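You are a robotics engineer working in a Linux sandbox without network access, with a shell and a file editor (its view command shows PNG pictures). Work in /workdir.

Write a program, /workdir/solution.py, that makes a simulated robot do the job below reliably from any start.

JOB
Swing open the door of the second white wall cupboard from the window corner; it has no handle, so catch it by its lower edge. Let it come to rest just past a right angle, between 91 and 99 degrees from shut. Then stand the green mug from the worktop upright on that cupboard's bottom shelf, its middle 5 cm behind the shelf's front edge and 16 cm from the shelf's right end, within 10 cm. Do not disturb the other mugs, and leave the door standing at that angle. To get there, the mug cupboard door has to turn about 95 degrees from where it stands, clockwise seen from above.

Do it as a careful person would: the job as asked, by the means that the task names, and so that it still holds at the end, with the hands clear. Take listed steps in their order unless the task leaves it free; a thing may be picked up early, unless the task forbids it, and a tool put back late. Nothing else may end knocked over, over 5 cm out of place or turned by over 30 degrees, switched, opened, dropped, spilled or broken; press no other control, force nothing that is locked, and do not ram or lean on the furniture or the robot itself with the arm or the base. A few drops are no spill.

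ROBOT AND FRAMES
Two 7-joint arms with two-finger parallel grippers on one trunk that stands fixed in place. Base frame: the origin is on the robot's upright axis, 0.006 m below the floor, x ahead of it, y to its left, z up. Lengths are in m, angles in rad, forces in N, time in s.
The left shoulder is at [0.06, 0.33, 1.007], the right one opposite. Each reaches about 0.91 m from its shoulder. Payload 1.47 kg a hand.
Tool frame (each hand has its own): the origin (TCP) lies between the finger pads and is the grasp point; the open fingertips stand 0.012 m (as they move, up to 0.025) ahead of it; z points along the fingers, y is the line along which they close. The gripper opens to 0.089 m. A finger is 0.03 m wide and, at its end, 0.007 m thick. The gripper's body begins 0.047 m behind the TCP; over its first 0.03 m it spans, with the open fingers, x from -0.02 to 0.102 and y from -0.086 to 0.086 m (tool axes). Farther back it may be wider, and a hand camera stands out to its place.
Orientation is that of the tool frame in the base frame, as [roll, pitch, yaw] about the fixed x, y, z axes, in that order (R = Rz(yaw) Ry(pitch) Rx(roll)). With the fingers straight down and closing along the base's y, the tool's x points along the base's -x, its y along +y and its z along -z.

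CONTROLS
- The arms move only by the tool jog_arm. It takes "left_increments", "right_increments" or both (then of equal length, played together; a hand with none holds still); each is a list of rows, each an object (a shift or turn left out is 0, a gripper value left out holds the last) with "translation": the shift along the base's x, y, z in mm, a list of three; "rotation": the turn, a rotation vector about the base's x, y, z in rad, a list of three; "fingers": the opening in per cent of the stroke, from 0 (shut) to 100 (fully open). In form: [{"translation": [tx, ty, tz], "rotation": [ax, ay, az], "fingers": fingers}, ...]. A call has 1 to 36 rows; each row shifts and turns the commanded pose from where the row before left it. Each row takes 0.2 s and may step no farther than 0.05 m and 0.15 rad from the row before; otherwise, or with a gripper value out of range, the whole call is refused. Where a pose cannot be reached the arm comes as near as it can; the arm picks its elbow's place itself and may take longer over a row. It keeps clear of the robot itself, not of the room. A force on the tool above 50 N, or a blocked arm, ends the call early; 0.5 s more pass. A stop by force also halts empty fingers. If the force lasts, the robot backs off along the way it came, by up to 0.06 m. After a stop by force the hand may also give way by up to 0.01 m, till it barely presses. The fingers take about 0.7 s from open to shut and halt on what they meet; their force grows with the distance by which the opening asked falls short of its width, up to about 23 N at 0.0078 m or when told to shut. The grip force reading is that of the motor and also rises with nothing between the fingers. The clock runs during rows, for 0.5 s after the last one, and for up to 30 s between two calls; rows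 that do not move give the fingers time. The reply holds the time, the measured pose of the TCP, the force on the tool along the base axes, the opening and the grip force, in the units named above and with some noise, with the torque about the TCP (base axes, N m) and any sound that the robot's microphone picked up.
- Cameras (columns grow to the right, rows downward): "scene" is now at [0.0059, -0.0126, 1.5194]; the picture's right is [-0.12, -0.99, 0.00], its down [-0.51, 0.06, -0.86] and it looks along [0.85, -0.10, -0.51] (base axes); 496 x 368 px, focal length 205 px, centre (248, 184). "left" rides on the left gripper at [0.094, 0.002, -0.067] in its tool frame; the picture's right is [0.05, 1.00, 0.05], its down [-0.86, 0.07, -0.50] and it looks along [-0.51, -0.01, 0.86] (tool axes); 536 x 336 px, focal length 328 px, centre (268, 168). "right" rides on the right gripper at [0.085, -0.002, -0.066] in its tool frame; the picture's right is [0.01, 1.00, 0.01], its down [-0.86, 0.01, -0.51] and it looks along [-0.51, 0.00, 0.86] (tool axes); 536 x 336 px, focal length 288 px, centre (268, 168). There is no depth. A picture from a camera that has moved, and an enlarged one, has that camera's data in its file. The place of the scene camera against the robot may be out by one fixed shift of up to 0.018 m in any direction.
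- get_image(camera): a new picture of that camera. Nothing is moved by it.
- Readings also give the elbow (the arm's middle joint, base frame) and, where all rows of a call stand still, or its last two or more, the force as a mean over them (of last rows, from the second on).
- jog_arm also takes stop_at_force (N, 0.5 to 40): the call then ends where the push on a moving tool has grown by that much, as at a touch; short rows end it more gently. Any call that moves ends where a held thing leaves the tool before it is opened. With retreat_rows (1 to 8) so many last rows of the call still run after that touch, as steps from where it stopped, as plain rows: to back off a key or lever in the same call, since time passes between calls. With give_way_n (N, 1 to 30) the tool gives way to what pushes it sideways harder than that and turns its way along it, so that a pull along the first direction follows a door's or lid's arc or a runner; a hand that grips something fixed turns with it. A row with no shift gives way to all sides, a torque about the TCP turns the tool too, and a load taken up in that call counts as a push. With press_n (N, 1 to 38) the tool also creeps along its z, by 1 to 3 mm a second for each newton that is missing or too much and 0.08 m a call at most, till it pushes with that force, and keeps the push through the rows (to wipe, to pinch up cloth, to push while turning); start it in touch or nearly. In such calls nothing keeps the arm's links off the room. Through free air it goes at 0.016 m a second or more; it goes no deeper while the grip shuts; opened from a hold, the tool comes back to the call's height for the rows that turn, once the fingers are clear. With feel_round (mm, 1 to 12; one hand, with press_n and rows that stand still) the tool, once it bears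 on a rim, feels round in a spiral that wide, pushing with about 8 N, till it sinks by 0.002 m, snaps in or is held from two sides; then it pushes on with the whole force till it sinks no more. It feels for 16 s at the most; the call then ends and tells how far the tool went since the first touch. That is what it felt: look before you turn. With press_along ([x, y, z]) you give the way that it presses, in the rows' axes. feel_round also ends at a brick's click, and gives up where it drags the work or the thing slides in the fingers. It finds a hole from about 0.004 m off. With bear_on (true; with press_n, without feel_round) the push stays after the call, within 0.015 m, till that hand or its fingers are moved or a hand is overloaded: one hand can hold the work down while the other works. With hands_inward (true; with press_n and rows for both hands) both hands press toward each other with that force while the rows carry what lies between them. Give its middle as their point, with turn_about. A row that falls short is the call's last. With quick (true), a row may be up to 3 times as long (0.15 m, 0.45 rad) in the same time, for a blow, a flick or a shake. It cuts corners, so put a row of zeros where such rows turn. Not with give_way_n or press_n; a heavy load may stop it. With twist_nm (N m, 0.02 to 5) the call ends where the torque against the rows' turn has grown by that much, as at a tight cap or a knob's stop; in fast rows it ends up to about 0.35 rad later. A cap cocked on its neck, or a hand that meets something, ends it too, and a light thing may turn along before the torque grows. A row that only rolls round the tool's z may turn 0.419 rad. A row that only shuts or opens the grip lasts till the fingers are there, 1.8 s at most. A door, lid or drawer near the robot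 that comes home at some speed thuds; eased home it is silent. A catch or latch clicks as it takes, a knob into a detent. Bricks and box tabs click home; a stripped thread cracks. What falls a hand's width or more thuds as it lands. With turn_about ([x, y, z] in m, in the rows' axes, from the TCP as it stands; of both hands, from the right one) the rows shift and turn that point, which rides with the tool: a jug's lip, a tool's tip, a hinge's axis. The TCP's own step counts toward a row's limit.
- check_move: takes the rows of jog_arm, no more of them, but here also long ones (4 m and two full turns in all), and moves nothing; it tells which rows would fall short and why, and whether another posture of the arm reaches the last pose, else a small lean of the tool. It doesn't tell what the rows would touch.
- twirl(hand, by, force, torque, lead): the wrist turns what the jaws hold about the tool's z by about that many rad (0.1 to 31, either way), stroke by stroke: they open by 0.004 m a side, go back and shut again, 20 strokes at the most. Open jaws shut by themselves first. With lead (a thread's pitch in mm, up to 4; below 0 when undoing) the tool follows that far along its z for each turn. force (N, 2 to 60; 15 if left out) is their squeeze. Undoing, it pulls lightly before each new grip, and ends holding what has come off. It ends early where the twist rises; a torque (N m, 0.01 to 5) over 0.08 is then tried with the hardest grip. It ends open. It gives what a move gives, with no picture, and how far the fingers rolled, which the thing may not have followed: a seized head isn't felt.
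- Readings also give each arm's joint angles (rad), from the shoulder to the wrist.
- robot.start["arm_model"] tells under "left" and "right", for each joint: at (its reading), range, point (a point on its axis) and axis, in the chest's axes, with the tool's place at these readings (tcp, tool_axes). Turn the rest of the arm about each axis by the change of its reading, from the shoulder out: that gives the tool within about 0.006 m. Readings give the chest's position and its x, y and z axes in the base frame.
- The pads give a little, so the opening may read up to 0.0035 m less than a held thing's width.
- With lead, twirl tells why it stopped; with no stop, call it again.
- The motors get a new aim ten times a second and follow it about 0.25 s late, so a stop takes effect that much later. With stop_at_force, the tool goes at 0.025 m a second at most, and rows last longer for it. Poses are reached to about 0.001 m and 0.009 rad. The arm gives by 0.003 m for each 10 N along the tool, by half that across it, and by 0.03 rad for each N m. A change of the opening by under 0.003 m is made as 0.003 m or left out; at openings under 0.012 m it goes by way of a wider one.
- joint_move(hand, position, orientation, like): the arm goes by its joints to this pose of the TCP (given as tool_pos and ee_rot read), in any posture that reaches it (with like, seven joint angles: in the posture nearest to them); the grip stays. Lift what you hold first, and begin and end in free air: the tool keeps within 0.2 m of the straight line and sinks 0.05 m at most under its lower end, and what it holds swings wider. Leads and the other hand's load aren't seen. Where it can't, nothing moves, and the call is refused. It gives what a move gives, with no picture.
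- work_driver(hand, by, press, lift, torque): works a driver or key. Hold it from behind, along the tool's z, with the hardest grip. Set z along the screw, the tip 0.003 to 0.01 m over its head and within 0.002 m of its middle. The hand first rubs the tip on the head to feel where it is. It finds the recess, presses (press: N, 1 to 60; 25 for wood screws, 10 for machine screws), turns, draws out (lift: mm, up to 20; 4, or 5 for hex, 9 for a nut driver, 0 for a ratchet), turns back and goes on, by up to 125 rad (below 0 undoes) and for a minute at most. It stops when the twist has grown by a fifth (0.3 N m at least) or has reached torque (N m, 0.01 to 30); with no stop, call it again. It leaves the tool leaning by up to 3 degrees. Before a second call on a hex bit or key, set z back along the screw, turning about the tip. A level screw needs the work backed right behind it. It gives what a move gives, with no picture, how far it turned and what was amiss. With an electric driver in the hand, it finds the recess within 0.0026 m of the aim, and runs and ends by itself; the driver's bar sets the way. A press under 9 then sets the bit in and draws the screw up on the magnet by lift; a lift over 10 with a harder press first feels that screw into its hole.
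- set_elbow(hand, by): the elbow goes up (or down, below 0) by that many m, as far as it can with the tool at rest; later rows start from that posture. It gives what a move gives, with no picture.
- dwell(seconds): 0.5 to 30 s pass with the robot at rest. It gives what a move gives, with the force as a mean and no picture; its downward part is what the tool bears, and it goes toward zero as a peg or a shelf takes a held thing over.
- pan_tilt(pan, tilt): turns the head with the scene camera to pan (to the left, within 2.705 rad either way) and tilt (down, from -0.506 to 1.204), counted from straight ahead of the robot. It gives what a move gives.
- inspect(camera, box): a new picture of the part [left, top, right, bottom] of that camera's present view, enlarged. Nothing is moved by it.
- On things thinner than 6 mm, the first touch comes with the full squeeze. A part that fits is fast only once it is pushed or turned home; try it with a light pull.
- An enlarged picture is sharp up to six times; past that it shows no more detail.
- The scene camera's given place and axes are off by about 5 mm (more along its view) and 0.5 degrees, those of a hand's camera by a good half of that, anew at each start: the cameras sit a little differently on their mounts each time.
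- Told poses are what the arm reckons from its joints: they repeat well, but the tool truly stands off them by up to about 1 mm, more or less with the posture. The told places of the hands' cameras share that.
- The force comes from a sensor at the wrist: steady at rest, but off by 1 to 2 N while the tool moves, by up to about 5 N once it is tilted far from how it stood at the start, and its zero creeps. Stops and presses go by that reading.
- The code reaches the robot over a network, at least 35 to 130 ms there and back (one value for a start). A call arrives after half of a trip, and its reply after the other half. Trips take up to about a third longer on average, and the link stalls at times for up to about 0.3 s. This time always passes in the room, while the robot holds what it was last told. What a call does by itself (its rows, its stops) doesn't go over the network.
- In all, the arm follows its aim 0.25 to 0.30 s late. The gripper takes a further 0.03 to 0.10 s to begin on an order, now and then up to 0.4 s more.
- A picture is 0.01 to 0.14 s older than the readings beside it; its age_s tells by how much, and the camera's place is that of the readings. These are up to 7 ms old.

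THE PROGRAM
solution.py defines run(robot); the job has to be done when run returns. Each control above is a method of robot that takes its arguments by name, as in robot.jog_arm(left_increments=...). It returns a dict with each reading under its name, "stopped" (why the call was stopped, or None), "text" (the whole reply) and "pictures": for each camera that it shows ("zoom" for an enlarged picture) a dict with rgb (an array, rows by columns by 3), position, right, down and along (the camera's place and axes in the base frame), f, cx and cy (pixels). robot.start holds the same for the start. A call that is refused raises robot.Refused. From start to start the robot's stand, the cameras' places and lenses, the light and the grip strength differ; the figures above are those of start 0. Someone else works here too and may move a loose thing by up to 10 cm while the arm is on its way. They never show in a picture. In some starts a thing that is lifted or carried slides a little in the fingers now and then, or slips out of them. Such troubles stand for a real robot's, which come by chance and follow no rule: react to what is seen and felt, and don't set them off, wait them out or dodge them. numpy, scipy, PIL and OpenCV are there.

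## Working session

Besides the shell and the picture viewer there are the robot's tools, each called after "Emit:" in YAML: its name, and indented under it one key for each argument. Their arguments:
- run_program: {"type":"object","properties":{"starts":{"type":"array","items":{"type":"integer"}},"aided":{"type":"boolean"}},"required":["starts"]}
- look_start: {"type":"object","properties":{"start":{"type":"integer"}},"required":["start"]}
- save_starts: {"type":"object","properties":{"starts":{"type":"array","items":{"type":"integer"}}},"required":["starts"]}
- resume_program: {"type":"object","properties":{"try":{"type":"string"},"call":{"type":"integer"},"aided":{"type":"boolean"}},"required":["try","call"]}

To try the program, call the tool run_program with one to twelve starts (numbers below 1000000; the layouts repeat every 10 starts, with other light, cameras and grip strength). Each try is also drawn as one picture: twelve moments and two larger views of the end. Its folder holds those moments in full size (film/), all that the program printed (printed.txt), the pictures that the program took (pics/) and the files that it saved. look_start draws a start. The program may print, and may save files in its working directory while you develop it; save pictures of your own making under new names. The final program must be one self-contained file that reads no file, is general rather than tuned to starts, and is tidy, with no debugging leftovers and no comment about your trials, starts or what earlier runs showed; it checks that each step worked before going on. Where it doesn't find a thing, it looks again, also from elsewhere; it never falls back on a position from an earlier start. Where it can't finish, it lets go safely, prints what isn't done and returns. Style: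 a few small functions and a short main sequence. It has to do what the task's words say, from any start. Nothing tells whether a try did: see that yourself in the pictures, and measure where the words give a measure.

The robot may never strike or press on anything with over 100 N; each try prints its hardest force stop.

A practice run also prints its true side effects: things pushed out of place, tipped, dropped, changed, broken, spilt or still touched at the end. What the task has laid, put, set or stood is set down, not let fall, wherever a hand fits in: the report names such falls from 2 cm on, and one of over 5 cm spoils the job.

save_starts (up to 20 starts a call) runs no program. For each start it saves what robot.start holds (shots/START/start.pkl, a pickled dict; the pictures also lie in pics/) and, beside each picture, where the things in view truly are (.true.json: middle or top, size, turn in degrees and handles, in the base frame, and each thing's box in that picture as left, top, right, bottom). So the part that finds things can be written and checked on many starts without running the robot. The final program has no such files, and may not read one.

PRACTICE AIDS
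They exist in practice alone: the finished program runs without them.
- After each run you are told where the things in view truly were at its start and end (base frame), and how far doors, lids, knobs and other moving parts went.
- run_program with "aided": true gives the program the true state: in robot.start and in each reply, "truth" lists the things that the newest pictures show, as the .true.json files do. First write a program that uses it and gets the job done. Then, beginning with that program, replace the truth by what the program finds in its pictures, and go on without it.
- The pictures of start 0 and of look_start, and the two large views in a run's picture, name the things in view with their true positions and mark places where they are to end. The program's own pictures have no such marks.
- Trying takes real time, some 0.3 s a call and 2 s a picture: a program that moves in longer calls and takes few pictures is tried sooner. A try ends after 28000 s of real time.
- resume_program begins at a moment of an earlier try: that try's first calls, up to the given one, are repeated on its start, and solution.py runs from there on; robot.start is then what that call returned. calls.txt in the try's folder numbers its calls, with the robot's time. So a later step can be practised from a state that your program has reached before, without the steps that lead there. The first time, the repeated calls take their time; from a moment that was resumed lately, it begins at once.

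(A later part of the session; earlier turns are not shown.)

```bash
cd /workdir; cat src/a_core.py
```

```text
"""Swing the second wall cupboard open by its door's lower edge and stand the green mug inside.

Poses are 4 x 4 matrices in the base frame. The cupboard's own frame has its origin at the foot
of the hinge, with x into the wall, y to the left and z up from the cupboard's underside.
"""
from itertools import accumulate, pairwise, product

import cv2
import numpy as np
from numpy.linalg import inv, norm
from scipy.ndimage import map_coordinates
from scipy.optimize import least_squares
from scipy.signal import find_peaks
from scipy.spatial.transform import Rotation

DOOR_GOAL = 95.0                            # degrees from shut
DOOR_WIDTH, DOOR_HEIGHT = 0.555, 0.91
LIP = 0.010                                 # the door's lower edge hangs this far under the cupboard
SHELF_FRONT, SHELF_TOP, SHELF_END = 0.03, 0.018, 0.02 - DOOR_WIDTH
WORKTOP = -0.425
MUG_GOAL = np.array([SHELF_FRONT + 0.048, SHELF_END + 0.157, SHELF_TOP])
MUG_HEIGHT, MUG_MOUTH = 0.092, 0.036
MUG_MIDDLE = np.array([0, 0, MUG_HEIGHT / 2])
MUG_OUTLINE = ((0.0355, 0), (0.0395, MUG_HEIGHT))     # radius, height
MUG_HANDLE = np.array([(0.036, 0, 0.076), (0.062, 0, 0.076), (0.073, 0, 0.066),
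                       (0.073, 0, 0.042), (0.06, 0, 0.028), (0.034, 0, 0.024)])
RING = np.array([(np.cos(angle), np.sin(angle), 0) for angle in np.radians(range(0, 360, 10))])
INWARD, LEFT, UP = np.eye(3)
RANDOM = np.random.default_rng(0)
HOOK = (-0.015, 0, 0.025)                   # upper corner of the shut fingers, in tool axes


class Unfinished(Exception):
    """A step failed for good."""


# ---------------------------------------------------------------- geometry

def pose(point=(0, 0, 0), yaw=0.0, lean=0.0, roll=0.0):
    """The pose at a point whose z leans from upright toward yaw and is then rolled (degrees)."""
    matrix = np.eye(4)
    matrix[:3, :3] = Rotation.from_euler("ZYZ", [yaw, lean, roll], degrees=True).as_matrix()
    matrix[:3, 3] = point
    return matrix


RESTS = [pose(), pose(lean=90, roll=65), pose(lean=90, roll=-65)]     # standing, or lying on its handle


def shifted(start, shift):
    return pose(shift) @ start


def apply(frame, points):
    return np.asarray(points) @ frame[:3, :3].T + frame[:3, 3]


def offset(start, end):
    """The shift and the rotation vector that lead from one pose to another."""
    return end[:3, 3] - start[:3, 3], Rotation.from_matrix(end[:3, :3] @ start[:3, :3].T).as_rotvec()


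def apart(start, end, distance, turn=np.pi):
    """Whether two poses differ by more than a distance or a turn."""
    return any(norm(offset(start, end), axis=1) > (distance, turn))


def line(start, end, count):
    """So many evenly spaced poses after start, up to end."""
    shift, turn = offset(start, end)
    parts = np.arange(1, count + 1)[:, None] / count
    poses = np.tile(start, (count, 1, 1))
    poses[:, :3, :3] = Rotation.from_rotvec(parts * turn).as_matrix() @ start[:3, :3]
    poses[:, :3, 3] += parts * shift
    return list(poses)


def box_gap(points, low, high):
    """Distance of points from a box, below zero inside it."""
    out = np.maximum(np.subtract(low, points), np.subtract(points, high))
    return norm(np.maximum(out, 0), axis=-1) + np.minimum(out.max(-1), 0)


class Room:
    """The cupboard's frame and its door's angle."""

    def __init__(self, frame):
        self.frame, self.door = frame, 0.0

    def gaps(self, points, swing_to):
        """Distances of points from the wall cupboards, the worktop, and where things stand on it.

        The door goes along with the last of each set of points, up to the angle swing_to.
        """
        local = apply(inv(self.frame), points)
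        x, y, z = np.moveaxis(local, -1, 0)
        angle = np.clip(np.arctan2(-x, -y)[..., -1:], *np.radians(sorted([self.door, swing_to])))
        on_door = np.stack([x * np.cos(angle) - y * np.sin(angle), x * np.sin(angle) + y * np.cos(angle), z], -1)
        door = box_gap(on_door, [0, -DOOR_WIDTH, -LIP], [0.02, 0, 9])
        cupboards = box_gap(local, [0, -9, -LIP], [9, 9, 9])
        if self.door > 45:
            cupboards = np.maximum(cupboards, -box_gap(local, [-9, SHELF_END, SHELF_TOP], [0.2, 0, 0.29]))
        tall = box_gap(local, [-0.08, -9, -9], [9, 9, WORKTOP + 0.23])
        low = box_gap(local, [-0.26, -9, -9], [9, 9, WORKTOP + 0.1])
        return np.minimum(door, cupboards), z - WORKTOP, np.minimum(tall, low)


# ---------------------------------------------------------------- arms

class Arm:
    """One arm: its readings, its moves, and its kinematics for many postures at once."""

    def __init__(self, body, hand):
        self.body, self.hand, self.shut = body, hand, False
        self.rest = self.tool()
        model, chest = body.readings["arm_model"][hand], body.readings["chest position"]
        self.zero = np.array(model["at"])
        self.low, self.high = np.transpose(model["range"])
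        self.low[3] = 0.45                  # the elbow stays a little bent
        self.pivots = np.add(model["point"], chest)
        self.axes = np.array(model["axis"]) / norm(model["axis"], axis=1, keepdims=True)
        self.twists = np.zeros((7, 4, 4))
        self.twists[:, :3, :3] = np.cross(np.eye(3), self.axes[:, None])
        self.twists[:, :3, 3] = np.cross(self.pivots, self.axes)
        self.home = pose(np.add(model["tcp"], chest))
        self.home[:3, :3] = Rotation.from_matrix(np.transpose(model["tool_axes"])).as_matrix()
        shoulder, upper, elbow, wrist, flange = self.pivots[[1, 2, 3, 4, 6]]
        back = self.axes[4] * np.sign(self.axes[4] @ (elbow - wrist))
        balls = [(2, (shoulder + upper) / 2, 0.07), (2, upper, 0.06), (3, elbow, 0.075),
                 (3, wrist + 0.22 * back, 0.05), (4, wrist + 0.12 * back, 0.055), (4, wrist, 0.07), (5, flange, 0.05)]
        balls += [(6, apply(self.home, centre), radius) for centre, radius in (
            ((0, 0, -0.12), 0.045), ((0.085, 0, -0.07), 0.03), ((0, 0.06, -0.07), 0.025),
            ((0, -0.06, -0.07), 0.025), ((0, 0, 0), 0.045))]
        self.links, self.centres, self.radii = map(np.array, zip(*balls))

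    def read(self, name):
        return np.array(self.body.readings[f"{self.hand}_{name}"])

    def tool(self):
        matrix = pose(self.read("tool_pos"))
        matrix[:3, :3] = Rotation.from_euler("xyz", self.read("ee_rot")).as_matrix()
        return matrix

    def frames(self, postures):
        turn = (np.atleast_2d(postures) - self.zero).T[..., None, None]
        twists = self.twists[:, None]
        steps = np.eye(4) + np.sin(turn) * twists + (1 - np.cos(turn)) * (twists @ twists)
        return np.stack(list(accumulate(steps, np.matmul)), 1)

    def balls(self, postures):
        """Centres of the balls that cover the arm; the last five are the hand's."""
        frames = self.frames(postures)[:, self.links]
        return np.einsum("nbij,bj->nbi", frames[..., :3, :3], self.centres) + frames[..., :3, 3]

    def rates(self, postures):
        """The tool's poses, and how each joint shifts and turns it there."""
        frames = self.frames(postures)
        tools = frames[:, -1] @ self.home
        axes = np.einsum("nkij,kj->nki", frames[..., :3, :3], self.axes)
        pivots = np.einsum("nkij,kj->nki", frames[..., :3, :3], self.pivots) + frames[..., :3, 3]
        return tools, np.concatenate([np.cross(axes, tools[:, None, :3, 3] - pivots), 0.3 * axes], 2)

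    def follow(self, postures, goals, rounds):
        """Track the goals with the least joint motion, as jog_arm does; gives postures and misses."""
        for _ in range(rounds):
            tools, rates = self.rates(postures)
            miss = np.hstack([goals[:, :3, 3] - tools[:, :3, 3],
                              0.15 * np.cross(tools[:, :3, :3], goals[:, :3, :3], axis=1).sum(2)])
            step = (rates @ np.linalg.solve(rates.swapaxes(1, 2) @ rates + 2e-4 * np.eye(6), miss[..., None]))[..., 0]
            postures = np.clip(postures + step / np.maximum(1, 2 * abs(step).max(1, keepdims=True)), self.low, self.high)
        return postures, norm(self.frames(postures)[:, -1] @ self.home - goals, axis=(1, 2))

    def jog(self, rows, **options):
        """Play rows of any number, up to a stop."""
        for first in range(0, len(rows), 36):
            if self.body.call("jog_arm", **{f"{self.hand}_increments": rows[first:first + 36]}, **options)["stopped"]:
                break

    def move(self, way, step=0.04, **options):
        """Go through the poses of a way; tells whether the last one was reached."""
        rows = []
        for start, end in zip([self.tool(), *way], way):
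            shift, turn = offset(start, end)
            count = int(max(norm(shift) / step, norm(turn) / min(0.14, 4 * step))) + 1
            rows += [{"translation": list(1000 * shift / count), "rotation": list(turn / count)}] * count
        self.jog(rows, **options)
        return not apart(self.tool(), way[-1], 0.008, 0.05)

    def touch(self, goal, beyond):
        """Creep to the goal and beyond, up to a touch; tells whether it came that near the goal."""
        for _ in range(3):
            self.move([shifted(goal, beyond)], 0.002, stop_at_force=4)
            if not apart(self.tool(), goal, norm(beyond)):
                break
        return bool(self.body.readings["stopped"]) and not apart(self.tool(), goal, norm(beyond))

    def grip(self, opening):
        self.jog([{"fingers": opening}])
        self.shut = opening == 0

    def holds_mug(self):
        return self.shut and 0.065 < self.read("width") < 0.085


class Body:
    """The robot with its newest readings."""

    def __init__(self, robot):
        self.robot, self.readings = robot, dict(robot.start)
        self.right, self.left = Arm(self, "right"), Arm(self, "left")

    def call(self, control, **arguments):
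        reply = getattr(self.robot, control)(**arguments)
        self.readings.update(reply)
        return reply

    def look(self, camera):
        return View(self.call("get_image", camera=camera)["pictures"][camera])

    def face(self, point):
        x, y, z = np.subtract(point, self.readings["chest position"]) - [0, 0, 0.55]
        self.call("pan_tilt", pan=np.arctan2(y, x), tilt=np.clip(np.arctan2(-z, np.hypot(x, y)), -0.5, 1.2))


# ---------------------------------------------------------------- planning

def strain(arm, room, postures, swing_to):
    """How badly postures near the room, the rest of the robot, the joints' ends and a singularity.

    swing_to is None on free ways; at work it is the door's last angle, and the fingers may touch.
    """
    balls = arm.balls(postures)
    other = arm.body.left if arm is arm.body.right else arm.body.right
    cupboards, worktop, things = room.gaps(balls, room.door if swing_to is None else swing_to)
    mast = norm(balls[..., :2], axis=-1) - 0.08
    stand = box_gap(balls, arm.pivots[0] - [0, 0, 1], arm.pivots[0]) - 0.07
    twin = (norm(balls[:, :, None] - other.balls(other.read("joint angles")), axis=-1) - other.radii).min(-1)
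    stand[:, :3] = worktop[:, 0] = 1
    if swing_to is not None:
        cupboards[:, -1] = worktop[:, -1] = 1
        things[:, -6:] = 1
    hard = np.minimum(cupboards, worktop) - arm.radii
    soft = np.min([things, mast, stand, twin], 0) - arm.radii
    margins = np.minimum(postures - arm.low, arm.high - postures)
    agility = np.linalg.svd(arm.rates(postures)[1], compute_uv=False)[:, -1:]
    return sum(((np.maximum(0, wanted - given) / unit) ** power).sum(1) for given, wanted, unit, power in (
        (hard, 0.05, 0.03, 4), (soft, 0.04, 0.04, 2), (margins, 0.45, 0.32, 2), (agility, 0.04, 0.01, 2)))


def rehearse(arm, room, postures, ways, swing_to=None):
    """The cost of following one way from each posture, and the postures at their ends."""
    cost = 0
    for goals in ways.swapaxes(0, 1):
        reached, miss = arm.follow(postures, goals, 4)
        cost = cost + strain(arm, room, reached, swing_to) + 100 * (miss > 0.004) + ((reached - postures) ** 2).sum(1)
        postures = reached
    return cost, postures


def forecast(arm, room, leads, ways, swing_to):
    """The cost of each free lead from the arm's present posture, with its way after it."""
    cost, arrived = rehearse(arm, room, np.tile(arm.read("joint angles"), (len(leads), 1)), leads)
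    return cost + rehearse(arm, room, arrived, ways, swing_to)[0]


def plan(arm, room, ways, prices, swing_to):
    """Choose the best of some ways, and a free lead to its start that leaves the arm well posed for it.

    Gives the cost (over 100 where nothing will do), the way's index and the lead's poses.
    """
    ways, prices, now = np.array(ways), np.broadcast_to(prices, len(ways)), arm.read("joint angles")
    picks = np.arange(2000) % len(ways)
    seeds = 0.85 * RANDOM.uniform(arm.low, arm.high, (len(picks), 7))
    seeds[:len(ways)] = now
    goals, _ = arm.follow(seeds, ways[picks, 0], 25)
    cost = rehearse(arm, room, goals, ways[picks], swing_to)[0] + prices[picks] + 0.5 * norm(goals - now, axis=1)
    best = np.repeat(np.argsort(cost)[:40], 15)
    picks, goals = picks[best], goals[best]
    bows = RANDOM.normal(size=goals.shape) * np.tile(np.linspace(0, 0.7, 15), 40)[:, None]
    leads = np.stack([arm.frames(now + part * (goals - now) + np.sin(np.pi * part) * bows)[:, -1] @ arm.home
                      for part in np.linspace(0, 1, 26)[1:]], 1)
    leads[:, -1] = ways[picks, 0]
    lengths = norm(np.diff(leads[..., :3, 3], axis=1), axis=2).sum(1)
    cost = forecast(arm, room, leads, ways[picks], swing_to) + lengths + prices[picks]
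    return cost.min(), picks[cost.argmin()], leads[cost.argmin()]


def travel(arm, room, ways, prices=0.0, swing_to=None):
    """Go to the start of the best of some ways, planning anew where the arm's posture turns out badly.

    Gives the way's index, or None where the arm does not get there.
    """
    swing_to = swing_to or room.door
    for _ in range(4):
        cost, index, lead = plan(arm, room, ways, prices, swing_to)
        if cost < 100 and all(
                arm.move(lead[done - 5:done]) and forecast(arm, room, lead[None, done:], np.array([ways[index]]), swing_to) < cost + 10
                for done in range(5, len(lead) + 1, 5)):
            return index
    return None
```

```bash
cd /workdir; cat src/c_job.py; cat src/z_log.py; cat mk.sh
```

```text
# ---------------------------------------------------------------- the door

def find_cupboard(body):
    """Turn the head to and fro until the cupboard shows."""
    pan = body.readings["head pan, tilt"][0]
    for turn in (0, -0.15, 0.15, -0.35, 0.35, -0.7, 0.7, -1.1, 1.1, -1.5, 1.5):
        body.call("pan_tilt", pan=np.clip(pan + turn, -2.7, 2.7), tilt=-0.15)
        frame = see_cupboard(body.look("scene"))
        if frame is not None:
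            return Room(frame)
    raise Unfinished("the cupboard is not in sight")


def find_door(body, room):
    """The door's angle, as the head sees it."""
    for spot in ((-0.25, -0.1, 0.55), (-0.1, -0.3, 0.7), (-0.4, 0, 0.7)):
        body.face(apply(room.frame, spot))
        angle = see_door(body.look("scene"), room.frame)
        if angle is not None:
            return angle
    raise Unfinished("the door's angle cannot be made out")


def hooked(room, angle, radius, yaw, depth, height=0.0):
    """The hand's pose with the tip of its shut fingers so deep behind the door's face at this angle."""
    return room.frame @ pose(apply(pose(yaw=-angle), [depth, -radius, height]), yaw, 60) @ inv(pose(HOOK))


def swing_way(room, end, radius, first_yaw, last_yaw):
    """From free air under the lower edge, up beside it, along the door's arc, and down away from it."""
    side, first_radius = np.sign(end - room.door), DOOR_WIDTH - 0.075
    first = [hooked(room, room.door, first_radius, first_yaw, *spot)
             for spot in ((0.055 * side, -0.09), (-0.04, -0.05), (0.055 * side, -0.05), (0.055 * side, 0))]
    if room.door == 0:
        first[0] = room.frame @ pose((-0.11, -DOOR_WIDTH - 0.045, -0.06), 60, 75)     # looks up at the door's corner
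    else:
        first[1] = first[0]
    arc = [hooked(room, room.door + part * (end - room.door), first_radius + early * (radius - first_radius),
                  first_yaw + early * (last_yaw - first_yaw), 0.012 * side)
           for part, early in zip(np.linspace(0, 1, 11), np.minimum(1, np.linspace(0, 1.6, 11)))]
    return first + arc + [hooked(room, end, radius, last_yaw, 0.05 * side, height) for height in (-0.02, -0.1)]


def swings(arm, room):
    """This arm's swings toward the goal, which they need not reach: their settings, ways and prices."""
    x, y, _ = apply(inv(room.frame), arm.pivots[0])
    bearing, shut = np.degrees(np.arctan2(0.03 - y, -0.42 - x)), room.door == 0
    ends = [end for end in (DOOR_GOAL, DOOR_GOAL - 1.5, 80, 65) if end == DOOR_GOAL or end > room.door + 20]
    settings = [(end, DOOR_WIDTH - inset, 60 if shut else bearing + turn, bearing + turn)
                for end, inset, turn in product(ends, (0.075, 0.13, 0.19) if shut else (0.075,), (-20, 0, 20, 35))]
    return settings, [swing_way(room, *each) for each in settings], [2 * (DOOR_GOAL - each[0]) for each in settings]


def feel_cupboard(arm, room, way):
    """Look at the shut door's corner and touch the underside behind it, to place the cupboard exactly."""
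    view = arm.body.look(arm.hand)
    if not (arm.move(way[1:3], 0.02, stop_at_force=10) and arm.touch(way[3], 0.035 * UP)):
        arm.move(way[2::-1], 0.02)
        raise Unfinished("the cupboard's underside is not where it was seen")
    room.frame = see_corner(view, shifted(room.frame, (arm.tool()[2, 3] - way[3][2, 3] - 0.002) * UP))


def swing(body, room):
    """Hook the door's lower edge and lead it toward the goal, as far as the better arm gets."""
    arm = min(body.right, body.left, key=lambda arm: plan(arm, room, *swings(arm, room)[1:], DOOR_GOAL)[0])
    settings, ways, prices = swings(arm, room)
    arm.grip(0)
    index = travel(arm, room, ways, prices, DOOR_GOAL)
    if index is None:
        raise Unfinished("no hand gets under the door")
    if room.door == 0:
        feel_cupboard(arm, room, ways[index])
    else:
        arm.move(ways[index][1:3], 0.02)
    way = swing_way(room, *settings[index])
    if arm.move(way[3:5], 0.01) and arm.move(way[5:-3], 0.015) and arm.move(way[-3:-2], 0.004):
        arm.move(way[-2:], 0.02)
    else:
        arm.move([shifted(arm.tool(), -0.06 * UP)], 0.01)


def park(arm, room):
    """Bring the hand back to where it rested at first."""
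    if apart(arm.tool(), arm.rest, 0.05):
        travel(arm, room, [[arm.rest]])


def open_door(body, room):
    """Swing the door until it is seen to stand at its goal."""
    for tries in range(5):
        if abs(room.door - DOOR_GOAL) < 3.2:
            return park(body.left, room)
        if tries < 4:
            park(body.right, room)
            park(body.left, room)
            swing(body, room)
            room.door = find_door(body, room)
    raise Unfinished(f"the door stands at {room.door:.0f} degrees")


# ---------------------------------------------------------------- the mug

def find_mug(arm, room):
    """Look down on the worktop from one place after another until the mug shows."""
    for place in ((-0.12, -0.5), (-0.15, -0.8), (-0.2, -0.25), (-0.05, -0.6)):
        spot = room.frame @ pose((*place, WORKTOP) + MUG_MIDDLE)
        lookouts = [[spot @ pose(yaw=yaw, lean=lean, roll=180) @ pose((0.11, 0, -0.27))]
                    for yaw, lean in product((-50, -25, 0, 25, 50), (110, 125))]
        if travel(arm, room, lookouts) is not None:
            mug = see_mug(arm.body.look(arm.hand), spot[:3, 3], 0.3)
            if mug is not None:
                return mug
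    raise Unfinished("the green mug is not in sight on the worktop")


def watch(arm, mug, reach):
    """The mug's pose as the hand's camera sees it now, or None where it is not within reach of the given one."""
    return see_mug(arm.body.look(arm.hand), apply(mug, MUG_MIDDLE), reach, mug)


def approach_way(mug, hold):
    """From a look over the mug, down to just before it, and round it."""
    return [shifted(mug @ hold @ pose((0, 0, -0.1)), 0.05 * UP), mug @ hold @ pose((0, 0, -0.065)), mug @ hold]


def carry_places(room, mug, hold, yaw, aside):
    """The mug's poses: up, round the cupboard's lower edge and in over the shelf, with the hand heading at yaw."""
    x, _, _ = apply(inv(room.frame), mug[:3, 3])
    lifted = shifted(mug, 0.05 * UP)
    clear = shifted(mug, room.frame[:3, :3] @ [min(0, -0.12 - x), 0, 0.2])
    inside = room.frame @ pose(MUG_GOAL + [0, -aside, 0.03], yaw - np.degrees(np.arctan2(hold[1, 2], hold[0, 2])))
    before = shifted(inside, room.frame[:3, :3] @ [-0.2, -0.09 * np.tan(np.radians(yaw)), 0])
    return np.array([lifted, *line(lifted, clear, 2), *line(clear, before, 5), *line(before, inside, 3)])


def grips(room, mug):
    """The level grips from opposite the mug's handle, each with the places of its carry and its price."""
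    for turn, tilt, yaw, aside in product((-55, -40, -20, 0, 20, 40, 55), (5, 13, 22), (0, 15, 28), (0, 0.04)):
        hold = pose((0, 0, MUG_HEIGHT - 0.027), turn, 90 + tilt, 180) @ pose((0, 0, -0.002))
        if abs((mug @ hold)[2, 1]) < 0.35:
            yield hold, carry_places(room, mug, hold, yaw, aside), 50 * aside


def close_in(arm, mug, hold):
    """Bring the fingers round the mug, looking before each step; gives its last pose and whether they are there."""
    passed = [arm.tool()]
    for step, slack in enumerate((0.025, 0.007, 0.01)):
        reached = step == 0 or arm.move([approach_way(mug, hold)[step]], 0.01, stop_at_force=5)
        expected, mug = mug, watch(arm, mug, 0.15)
        if not reached or mug is None or apart(mug, expected, slack, 0.3):
            arm.move(passed[::-1], 0.02)
            return mug, False
        passed.append(arm.tool())
    return mug, True


def take_mug(arm, room):
    """Grip the mug on the worktop, following it if it is moved; gives the places to carry it through, and the hold."""
    mug = None
    arm.grip(100)
    for _ in range(10):
        mug = find_mug(arm, room) if mug is None else mug
        holds, carries, prices = zip(*grips(room, mug))
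        index = travel(arm, room, [[*approach_way(mug, hold), *places @ hold] for hold, places in zip(holds, carries)], prices)
        if index is None:
            raise Unfinished("the green mug is out of reach")
        mug, between_fingers = close_in(arm, mug, holds[index])
        if between_fingers:
            arm.grip(0)
            if arm.holds_mug():
                return carries[index], holds[index]
            let_go(arm)
            mug = None
    raise Unfinished("the green mug cannot be gripped")


def let_go(arm):
    arm.grip(100)
    arm.move([arm.tool() @ pose((0, 0, -0.14))], 0.02)


def carry(arm, places, hold):
    """Carry the mug onto the shelf and let it go there; where that fails, put it back or get clear of it."""
    if arm.move(places[:-3] @ hold, 0.02) and arm.holds_mug():
        mug = watch(arm, places[-4], 0.05)
        mug = places[-4] if mug is None else mug
        if not apart(mug, places[-4], 0.025, 0.2):
            hold = inv(mug) @ arm.tool()
            entered = arm.move(places[-4:] @ hold, 0.015, stop_at_force=8) and arm.holds_mug()
            if entered and arm.touch(shifted(places[-1], -0.03 * UP) @ hold, -0.015 * UP) or not arm.holds_mug():
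                return let_go(arm)
    if arm.holds_mug():
        nearest = norm(places @ hold - arm.tool(), axis=(1, 2)).argmin()
        arm.move(places[nearest::-1] @ hold, 0.02)
    if arm.holds_mug():
        arm.touch(shifted(places[0], -0.05 * UP) @ hold, -0.025 * UP)
        return let_go(arm)
    arm.move([shifted(arm.tool(), 0.06 * UP)], 0.02)


def shelve_mug(arm, room):
    """Take the mug to the shelf until it is seen to stand there."""
    for _ in range(6):
        places, hold = take_mug(arm, room)
        carry(arm, places, hold)
        goal = shifted(places[-1], -0.03 * UP)
        mug = watch(arm, goal, 0.08)
        if mug is not None and mug[2, 2] > 0.98 and abs(mug[2, 3] - goal[2, 3]) < 0.02:
            return
    raise Unfinished("the green mug does not stand on the shelf")


def run(robot):
    body = Body(robot)
    left_to_do = "the door and the mug"
    try:
        room = find_cupboard(body)
        open_door(body, room)
        left_to_do = "the mug"
        shelve_mug(body.right, room)
        left_to_do = "the door"
        room.door = find_door(body, room)
        open_door(body, room)
        print(f"Done: the mug stands on the shelf and the door at {room.door:.0f} degrees.")
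    except (Unfinished, robot.Refused) as reason:
        print(f"Not done: {left_to_do}; {reason}.")


# ---- development logging (not part of the final program)
import pickle, time, traceback
np.set_printoptions(precision=3, suppress=True, linewidth=170)
LOG = open('log.txt', 'w'); STATE = {'n': 0, 'body': None, 'room': None}
def log(*a): print('%6.1f' % (STATE['body'].readings.get('time', 0) if STATE['body'] else 0), *a, file=LOG, flush=True)
def loc(m):
    if m is None or STATE['room'] is None: return m
    L = inv(STATE['room'].frame) @ m
    return '%s x%s z%s' % (L[:3, 3], L[:3, 0].round(2), L[:3, 2].round(2))
_call = Body.call
def call(self, control, **a):
    STATE['body'] = self
    r = _call(self, control, **a)
    if r['stopped']: log('STOP', r['stopped'][:110], self.right.read('wrist_force'))
    if control == 'get_image':
        STATE['n'] += 1
        pickle.dump((r['pictures'][a['camera']], r.get('truth'), {k: v for k, v in self.readings.items() if k not in ('pictures', 'truth')}, {'frame': STATE['room'] and STATE['room'].frame}), open('%02d_%s.pkl' % (STATE['n'], a['camera']), 'wb'))
    return r
Body.call = call
def wrap(name, show):
    f = globals()[name]
    def g(*a, **k):
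        r = f(*a, **k); log(name, show(r, *a)); return r
    globals()[name] = g
def fr(F): return None if F is None else (F[:3, 3], round(float(np.degrees(np.arctan2(F[1, 0], F[0, 0]))), 2))
def setroom(r, *a): STATE['room'] = r; return ''
wrap('see_cupboard', lambda r, *a: fr(r)); wrap('find_cupboard', setroom)
wrap('see_corner', lambda r, v, f: (fr(f), fr(r))); wrap('see_door', lambda r, *a: r)
wrap('see_mug', lambda r, *a: ('pic %d' % STATE['n'], loc(r)))
wrap('plan', lambda r, arm, *a: (arm.hand, round(float(r[0]), 1), int(r[1])))
wrap('take_mug', lambda r, arm, room: ('hold', r[1][:3, 2].round(2), 'width', float(arm.read('width')), 'in', loc(r[0][-1] @ r[1])))
wrap('close_in', lambda r, *a: r[1]); wrap('carry', lambda r, arm, *a: loc(arm.tool()))
_touch = Arm.touch
def touch(self, goal, beyond):
    r = _touch(self, goal, beyond); log('touch', r, offset(goal, self.tool())[0]); return r
Arm.touch = touch
_move = Arm.move
def move(self, way, *a, **k):
    r = _move(self, way, *a, **k)
    if not r and not self.body.readings['stopped']: log('SHORT', offset(way[-1], self.tool()), self.read('joint angles'))
    return r
Arm.move = move

_forecast = forecast
def forecast(arm, room, leads, ways, swing_to):
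    r = _forecast(arm, room, leads, ways, swing_to)
    if len(leads) == 1: log('   rest', r.round(1), arm.read('joint angles'))
    return r
_swing = swing
def swing(body, room):
    _swing(body, room); log('swung', loc(body.right.tool()), loc(body.left.tool()))
#!/bin/sh
cd /workdir/src && cat a_core.py b_see.py b_lines.py c_job.py "$@" > ../solution.py
```

```bash
cd /workdir; cat src/b_see.py src/b_lines.py; ls runs | tail -30; ls runs/018_start10
```

```text
# ---------------------------------------------------------------- seeing

class View:
    """A picture with its camera."""

    def __init__(self, picture):
        self.rgb = np.asarray(picture["rgb"], np.float32)
        self.light = np.log(cv2.GaussianBlur(self.rgb.mean(-1), (0, 0), 0.6) + 10)
        self.eye, self.focal = np.array(picture["position"]), picture["f"]
        axes = Rotation.from_matrix([picture["right"], picture["down"], picture["along"]]).as_matrix()
        self.lens = np.array([[self.focal, 0, picture["cx"] - 0.5], [0, self.focal, picture["cy"] - 0.5], [0, 0, 1]]) @ axes

    def project(self, points):
        seen = (points - self.eye) @ self.lens.T
        return seen[..., :2] / np.maximum(seen[..., 2:], 1e-3)

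    def rays(self, pixels):
        rays = np.insert(pixels, 2, 1, axis=-1) @ inv(self.lens).T
        return rays / norm(rays, axis=-1, keepdims=True)


def green_share(view):
    """How green each pixel is, from 0 to 1, with the light's colour taken out; and where it is too dark to tell."""
    rgb = cv2.GaussianBlur(view.rgb, (0, 0), 0.8)
    white = np.median(rgb[rgb.min(-1) > np.median(rgb.min(-1))], axis=0)
    red, green, blue = np.moveaxis(rgb / white, -1, 0)
    excess = ((green - np.maximum(red, blue)) / (green + 0.15)).astype(np.float32)
    share = np.clip(2 * excess / np.maximum(cv2.dilate(excess, np.ones((5, 5))), 0.12) - 0.5, 0, 1)
    dark = cv2.dilate((green < 0.13).astype(np.uint8), np.ones((3, 3))) > 0
    return share * ~dark, dark


class MugOutline:
    """A green patch in a picture, cut out and scaled down, to lay poses of the mug over."""

    def __init__(self, view, share, dark, box):
        self.view, self.scale = view, 80 / max(box[2:4])
        self.corner, self.size = box[:2] - 20 / self.scale, (box[2:4] * self.scale).astype(int) + 40
        cut = self.scale * np.column_stack([np.eye(2), -self.corner])
        self.known = cv2.warpAffine(1 - dark.astype(np.float32), cut, self.size) > 0.99
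        self.seen = cv2.warpAffine(share, cut, self.size) * self.known

    def drawn(self, mug):
        """Where the mug would show green."""
        def pixels(points):
            places = (self.view.project(apply(mug, points)) - self.corner) * self.scale
            return np.clip(16 * (3 * places + 1), -1e5, 1e5).astype(np.int32)

        eye, canvas = apply(inv(mug), self.view.eye), np.zeros(3 * self.size[::-1], np.uint8)
        thickness = int(min(0.03 * self.scale * self.view.focal / norm(eye), 200)) + 1
        cv2.polylines(canvas, [pixels(MUG_HANDLE)], False, 255, thickness, shift=4)
        body = np.vstack([RING * radius + [0, 0, height] for radius, height in MUG_OUTLINE])
        cv2.fillConvexPoly(canvas, cv2.convexHull(pixels(body)), 255, shift=4)
        if eye[2] > MUG_HEIGHT:
            cv2.fillConvexPoly(canvas, pixels(RING * MUG_MOUTH + [0, 0, MUG_HEIGHT]), 0, shift=4)
        return cv2.resize(canvas, self.size, interpolation=cv2.INTER_AREA) * self.known / np.float32(255)

    def misfit(self, mug, blur=1):
        return cv2.GaussianBlur(self.drawn(mug) - self.seen, (0, 0), blur)[::2, ::2].ravel()

    def doubt(self, mug):
        """The misfit as a share of all the green."""
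        return (self.misfit(mug) ** 2).sum() / (cv2.GaussianBlur(self.seen, (0, 0), 1)[::2, ::2] ** 2).sum()

    def laid_over(self, mug, distance):
        """The mug shifted so that it shows as large as the patch, and at its place."""
        def middle(image):
            moments = cv2.moments(image)
            return np.array([moments["m10"], moments["m01"]]) / (moments["m00"] + 1) / self.scale

        pixel = self.corner + middle(self.seen)
        for _ in range(4):
            mug = shifted(mug, self.view.eye + distance * self.view.rays(pixel) - apply(mug, MUG_MIDDLE))
            drawn = self.drawn(mug)
            pixel = pixel + middle(self.seen) - middle(drawn)
            distance *= np.sqrt((drawn.sum() + 1) / self.seen.sum())
        return mug

    def fitted(self, mug):
        """The best pose near the given one, found from coarse to fine."""
        def moved(change):
            turn = pose(change[:3] / 1000)
            turn[:3, :3] = Rotation.from_rotvec(change[3:] / 50).as_matrix()
            return mug @ pose(MUG_MIDDLE) @ turn @ pose(-MUG_MIDDLE)

        def misfit(change, blur):
            return self.misfit(moved(change), blur)

        def slopes(change, blur):
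            return np.transpose([misfit(change + step, blur) - misfit(change - step, blur) for step in np.eye(6)]) / 2

        for blur in (5, 1):
            mug = moved(least_squares(misfit, np.zeros(6), slopes, x_scale=3, ftol=3e-3, max_nfev=15, args=[blur]).x)
        return mug


def see_mug(view, near, reach, guess=None):
    """The green mug's pose if it shows within reach of a point, else None. A guess is preferred where it fits."""
    share, dark = green_share(view)
    _, _, boxes, middles = cv2.connectedComponentsWithStats(cv2.dilate((share > 0.5).astype(np.uint8), np.ones((5, 5))))
    distance = norm(near - view.eye)
    close = norm(np.cross(view.rays(middles[1:]), near - view.eye), axis=1) < reach + MUG_HEIGHT / 2
    large = boxes[1:, 4] > 0.03 * (MUG_HEIGHT * view.focal / distance) ** 2
    for box in sorted(boxes[1:][close & large], key=lambda box: -box[4])[:3]:
        outline = MugOutline(view, share, dark, box)
        starts = (outline.laid_over(pose(yaw=yaw) @ rest, distance) for yaw, rest in product(range(0, 360, 15), RESTS))
        mugs = [outline.fitted(start) for start in sorted(starts, key=outline.doubt)[:6]]
        doubts = [outline.doubt(mug) for mug in mugs]
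        for start in [] if guess is None else [guess, outline.laid_over(guess, distance)]:
            mugs.append(outline.fitted(start))
            doubts.append(outline.doubt(mugs[-1]) / 2)
        mug = mugs[np.argmin(doubts)]
        if outline.doubt(mug) < 0.25 and norm(apply(mug, MUG_MIDDLE) - near) < reach:
            return mug
    return None


def contrast(view, frames, start, end, seam=False):
    """How well a line of each frame shows, up to 1: as a dark seam, or as an edge that is brighter on its right."""
    pixels = view.project(np.linspace(start, end, 40) @ frames[..., :3, :3].swapaxes(-1, -2) + frames[..., None, :3, 3])
    along = np.gradient(pixels, axis=-2)
    aside = along[..., ::-1] * [-1, 1] / norm(along, axis=-1, keepdims=True) * (3 if seam else 1)
    left, middle, right = (map_coordinates(view.light, (pixels + side * aside).T[::-1], order=1, cval=np.nan).T
                           for side in (-1, 0, 1))
    rise = np.nan_to_num(np.minimum(left, right) - middle if seam else right - left)
    return (rise / (abs(rise) + (0.03 if seam else 0.1))).mean(-1)


def clearest(view, frames, start, end, seam=False):
    """The frame in which a line shows best, and how well."""
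    frames = frames.reshape(-1, 4, 4)
    scores = contrast(view, frames, start, end, seam)
    return frames[scores.argmax()], scores.max()


def turns(*span):
    return np.array([[pose(yaw=angle)] for angle in np.arange(*span)])


def shifts(direction, *span):
    return np.array([pose(length * direction) for length in np.arange(*span)])


def see_cupboard(view):
    """The cupboard's frame from the row's edges, its end at the corner and the door's two seams, or None."""
    heading, edge = np.degrees(np.arctan2(view.lens[2, 1], view.lens[2, 0])), (2 * LEFT, -0.5 * LEFT)
    top, _ = clearest(view, pose(view.eye, heading) @ turns(-70, 30) @ pose(INWARD) @ shifts(UP, 0.5, 1.5, 0.005), *edge)
    top, _ = clearest(view, top @ turns(-2, 2, 0.1) @ shifts(UP, -0.03, 0.03, 0.001), *edge)
    seams = top @ shifts(LEFT, -1, 2, 0.002)
    peaks, _ = find_peaks(contrast(view, seams, -0.03 * UP, -0.8 * UP, seam=True), height=0.25, distance=30)
    for free, hinge in pairwise(seams[peaks]):
        top = shifted(hinge, (hinge[:3, 3] - view.eye) * (DOOR_WIDTH / norm(hinge - free) - 1))
        first_door, past_corner = (contrast(view, top, (left + 0.3) * LEFT, left * LEFT) for left in (0.1, 0.65))
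        frame = shifted(top, -DOOR_HEIGHT * UP)
        _, lower_edge = clearest(view, frame @ shifts(UP, -0.04, 0.03, 0.002), -LEFT, 0.5 * LEFT)
        if first_door > 0.45 > past_corner and view.project(apply(top, LEFT))[0] > 0 and lower_edge > 0.1:
            return frame
    return None


def see_corner(view, frame):
    """The cupboard's frame at its known height, bettered by a close look up at the door's lower corner."""
    corner = pose((0.004, -DOOR_WIDTH, -LIP))
    places = frame @ corner @ turns(-3, 3, 0.1) @ shifts(INWARD, -0.04, 0.04, 0.0005)
    place, edge = clearest(view, places, -0.05 * LEFT, 0.2 * LEFT)
    place, seam = clearest(view, place @ shifts(LEFT, -0.04, 0.04, 0.0005), 0.02 * UP, 0.1 * UP, seam=True)
    return place @ inv(corner) if min(edge, seam) > 0.5 else frame


def see_door(view, frame):
    """The door's angle from the run of its top edge, 0 where its seam shows it shut, or None."""
    tops = frame @ turns(-110, -10, 0.25) @ shifts(UP, DOOR_HEIGHT - 0.04, DOOR_HEIGHT + 0.04, 0.002)
    scores = abs(contrast(view, tops, (0.02, -0.02, 0), (0.02, 0.03 - DOOR_WIDTH, 0))).max(1)
    if scores.max() > 0.46:
        return 110 - 0.25 * scores.argmax()
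    seams = frame @ shifts(LEFT, -DOOR_WIDTH - 0.03, -DOOR_WIDTH + 0.03, 0.002)
    return 0.0 if clearest(view, seams, 0.3 * UP, 0.85 * UP, seam=True)[1] > 0.75 else None
015_start40
015_start41
015_start42
015_start43
015_start44
015_start45
015_start46
015_start47
015_start48
015_start49
015_start50
015_start55
017_start10
017_start13
017_start25
017_start60
017_start61
017_start62
018_start10
018_start13
018_start61
018_start63
018_start64
018_start65
018_start66
018_start67
018_start68
018_start69
018_start70
018_start80
01_scene.pkl
02_right.pkl
03_scene.pkl
04_right.pkl
05_right.pkl
06_right.pkl
07_right.pkl
08_right.pkl
09_right.pkl
10_scene.pkl
calls.txt
film
film.png
log.txt
pics
printed.txt
solution.py
```

```bash
cd /workdir; for s in 10 69; do echo == $s; cat runs/018_start$s/log.txt | cut -c1-220; cat runs/018_start$s/printed.txt; done
```

```text
== 10
   1.5 see_cupboard (array([ 0.998, -0.033,  1.331]), -40.03)
   1.5 find_cupboard 
   1.5 plan ('right', 10.8, 6)
   1.5 plan ('left', 1204.8, 30)
   7.1 plan ('right', 10.3, 2)
  11.6    rest [9.7] [ 0.792 -0.738 -0.564  1.953  0.031  1.93  -1.834]
  14.3    rest [9.5] [ 0.452 -0.731 -0.578  2.164  0.469  1.709 -1.103]
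  16.9    rest [9.3] [ 0.208 -0.712 -0.531  2.321  0.929  1.396 -0.405]
  19.5    rest [9.2] [ 0.108 -0.672 -0.476  2.391  1.438  1.059  0.248]
  22.2    rest [9.] [ 0.131 -0.62  -0.463  2.407  2.053  0.738  0.822]
  39.4 STOP stopped in row 35 (right hand): the force on the tool changed by as much as was asked; the commanded pose now  [-3.3 -2.2 -2.8]
  39.4 touch True [ 0.    -0.     0.011]
  39.4 see_corner ((array([ 0.998, -0.033,  1.34 ]), -40.03), (array([ 0.997, -0.029,  1.34 ]), -39.93))
  60.8 swung [-0.48  -0.022 -0.126] x[-0.12  0.48 -0.87] z[-0.19  0.85  0.5 ] [-0.744 -0.155 -0.11 ] x[-0.77 -0.64 -0.  ] z[-0.  0. -1.]
  62.1 see_door 94.0
  63.8 plan ('right', 1.0, 7)
  67.7    rest [0.3] [0.168 0.293 0.445 1.578 2.119 0.815 0.188]
  69.3    rest [0.2] [ 0.037 -0.112  0.309  1.864  1.653  0.768  0.176]
  71.1    rest [0.1] [-0.086 -0.464  0.272  2.119  1.175  0.691  0.162]
  72.9    rest [0.1] [-0.291 -0.789  0.365  2.335  0.738  0.679  0.14 ]
  74.5    rest [0.] [-0.485 -1.098  0.475  2.512  0.358  0.71   0.075]
  74.5 see_mug ('pic 4', '[-0.123 -0.552 -0.427] x[ 1.    0.02 -0.01] z[0.01 0.02 1.  ]')
  74.5 plan ('right', 22.9, 3)
  80.8    rest [18.5] [-0.003 -1.508  0.106  1.84   0.206  0.993 -0.363]
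  84.1    rest [18.2] [ 0.433 -1.494 -0.396  1.361  0.096  1.18  -0.49 ]
  87.7    rest [18.1] [ 0.749 -0.953 -0.744  1.169  0.063  1.33  -0.164]
  92.1    rest [17.6] [ 0.518 -0.154 -0.255  1.299 -0.335  1.452  0.761]
  96.5    rest [8.3] [ 0.801  0.649 -0.295  1.492 -1.005  1.972  2.183]
  96.5 see_mug ('pic 5', '[-0.121 -0.547 -0.425] x[ 1.   -0.03 -0.01] z[ 0.01 -0.01  1.  ]')
 100.1 see_mug ('pic 6', '[-0.121 -0.548 -0.425] x[ 1.   -0.02 -0.01] z[ 0.01 -0.01  1.  ]')
 103.8 see_mug ('pic 7', '[-0.121 -0.546 -0.424] x[ 1.   -0.01 -0.  ] z[ 0.   -0.02  1.  ]')
 103.8 close_in True
 105.9 take_mug ('hold', array([ 0.57, -0.82, -0.09]), 'width', 0.0783, 'in', '[ 0.076 -0.419  0.113] x[0.08 0.02 1.  ] z[ 0.96  0.26 -0.09]')
 111.7 see_mug ('pic 8', '[-0.122 -0.44   0.049] x[0.34 0.94 0.  ] z[-0.01 -0.    1.  ]')
 125.4 STOP stopped in row 18 (right hand): the force on the tool changed by as much as was asked; the commanded pose now  [-0.8 -0.9 -1.6]
 125.4 touch True [ 0.    -0.     0.003]
 128.8 carry [-0.057 -0.457  0.099] x[0.09 0.03 1.  ] z[ 0.96  0.26 -0.1 ]
 128.8 see_mug ('pic 9', '[ 0.078 -0.418  0.019] x[ 0.42  0.91 -0.  ] z[ 0.01 -0.    1.  ]')
 130.4 see_door 94.0
Done: the mug stands on the shelf and the door at 94 degrees.
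== 69
   1.5 see_cupboard (array([ 0.616, -0.774,  1.317]), -90.27)
   1.5 find_cupboard 
   1.5 plan ('right', 11.0, 11)
   1.5 plan ('left', 1409.3, 15)
   7.5 plan ('right', 12.2, 6)
  12.4    rest [10.9] [ 0.981 -0.995 -0.356  1.7    0.257  1.454 -1.894]
  15.1    rest [10.7] [ 0.698 -1.173 -0.227  1.761  0.698  0.892 -1.189]
  17.8    rest [10.4] [ 0.286 -1.314 -0.291  1.916  0.96   0.607 -0.403]
  20.5    rest [10.2] [-0.283 -1.396 -0.581  2.189  0.998  0.644  0.534]
  23.2    rest [9.4] [-0.934 -1.304 -0.953  2.52   0.909  0.901  1.497]
  42.1 STOP stopped in row 4 (right hand): the force on the tool changed by as much as was asked; the commanded pose now l [ 1.9  2.5 -0.6]
  42.1 touch True [-0.    -0.     0.024]
  42.1 see_corner ((array([ 0.616, -0.774,  1.339]), -90.27), (array([ 0.622, -0.784,  1.339]), -88.97))
  61.8 swung [-0.423 -0.026 -0.126] x[-0.15  0.48 -0.87] z[-0.26  0.83  0.5 ] [-1.12  -0.275 -0.11 ] x[-0.02 -1.   -0.  ] z[-0.  0. -1.]
  63.1 see_door 95.0
  65.2 plan ('right', 1.1, 3)
  68.4    rest [0.5] [-0.031 -0.304 -0.386  2.311  1.887  1.239  0.593]
  70.9    rest [0.4] [-0.159 -0.394 -0.346  2.201  1.18   1.216  0.834]
  72.6    rest [0.2] [-0.33  -0.527 -0.19   2.18   0.496  1.316  1.077]
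  75.0    rest [0.1] [-0.518 -0.73   0.061  2.248 -0.112  1.485  1.271]
  77.7    rest [0.] [-0.707 -1.     0.319  2.374 -0.681  1.616  1.398]
  77.7 see_mug ('pic 4', '[-0.121 -0.556 -0.428] x[ 1.   -0.02 -0.03] z[ 0.03 -0.02  1.  ]')
  77.7 plan ('right', 2.9, 14)
  82.1    rest [2.2] [-0.684 -1.203  0.265  2.023 -0.67   1.695  1.382]
  83.8    rest [2.2] [-0.66  -1.274  0.037  1.833 -0.623  1.719  1.412]
  85.5    rest [2.1] [-0.642 -1.11  -0.166  1.866 -0.614  1.717  1.508]
  87.2    rest [2.1] [-0.7   -0.81  -0.098  2.143 -0.717  1.642  1.731]
  88.9    rest [1.3] [-0.737 -0.501  0.183  2.536 -0.948  1.672  2.119]
  88.9 see_mug ('pic 5', '[-0.12  -0.556 -0.425] x[ 1.   -0.01 -0.01] z[ 0.01 -0.01  1.  ]')
  92.9 see_mug ('pic 6', '[-0.118 -0.559 -0.425] x[ 1.   -0.    0.01] z[-0.01  0.02  1.  ]')
  96.8 see_mug ('pic 7', '[-0.121 -0.552 -0.422] x[ 1.   -0.02 -0.02] z[ 0.01 -0.04  1.  ]')
  96.8 close_in True
  99.3 take_mug ('hold', array([ 0.53, -0.76, -0.37]), 'width', 0.078, 'in', '[ 0.076 -0.378  0.114] x[0.36 0.1  0.93] z[ 0.9   0.24 -0.37]')
 105.5 STOP stopped in row 28 (right hand): the held thing left the tool; the commanded pose is now the measured one [1.3 2.7 0.7]
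 107.0 carry [-0.123 -0.429  0.125] x[0.38 0.02 0.92] z[ 0.92  0.04 -0.38]
 107.0 see_mug ('pic 8', None)
 108.6 plan ('right', 0.3, 3)
 111.0    rest [0.] [-0.457 -0.766 -0.065  1.847 -0.93   1.361  0.904]
 112.7    rest [0.] [-0.492 -0.826  0.024  1.983 -0.888  1.436  1.044]
 114.3    rest [0.] [-0.51  -0.873  0.103  2.107 -0.845  1.525  1.192]
 116.0    rest [0.] [-0.543 -0.922  0.19   2.238 -0.794  1.606  1.321]
 117.7    rest [0.] [-0.581 -0.969  0.272  2.368 -0.738  1.677  1.468]
 117.7 see_mug ('pic 9', None)
 117.7 plan ('right', 0.3, 1)
 121.2    rest [0.] [-0.63  -1.075  0.164  2.417 -0.812  1.77   1.421]
 122.9    rest [0.] [-0.695 -1.155  0.079  2.461 -0.885  1.831  1.375]
 124.6    rest [0.] [-0.731 -1.234  0.007  2.489 -0.951  1.857  1.326]
 126.3    rest [0.] [-0.738 -1.288 -0.035  2.503 -1.019  1.871  1.299]
 128.0    rest [0.] [-0.745 -1.353 -0.059  2.515 -1.08   1.857  1.271]
 128.0 see_mug ('pic 10', None)
 128.0 plan ('right', 0.4, 7)
 130.6    rest [0.] [-0.604 -1.344  0.059  2.529 -0.929  1.78   1.237]
 132.4    rest [0.] [-0.482 -1.304  0.15   2.538 -0.805  1.679  1.216]
 134.1    rest [0.] [-0.353 -1.243  0.192  2.525 -0.723  1.576  1.194]
 135.8    rest [0.] [-0.248 -1.192  0.204  2.519 -0.681  1.438  1.157]
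 137.5    rest [0.] [-0.159 -1.136  0.206  2.494 -0.658  1.311  1.11 ]
 137.5 see_mug ('pic 11', None)
 137.5 plan ('right', 0.3, 0)
 140.9    rest [0.1] [-0.328 -1.03   0.264  2.473 -0.705  1.381  1.265]
 142.6    rest [0.] [-0.469 -0.918  0.309  2.443 -0.761  1.466  1.426]
 144.3    rest [0.] [-0.621 -0.803  0.36   2.417 -0.812  1.552  1.585]
 146.0    rest [0.] [-0.764 -0.682  0.4    2.389 -0.867  1.637  1.751]
 147.7    rest [0.] [-0.888 -0.567  0.426  2.361 -0.923  1.728  1.909]
 147.7 see_mug ('pic 12', None)
Not done: the mug; the green mug is not in sight on the worktop.
```

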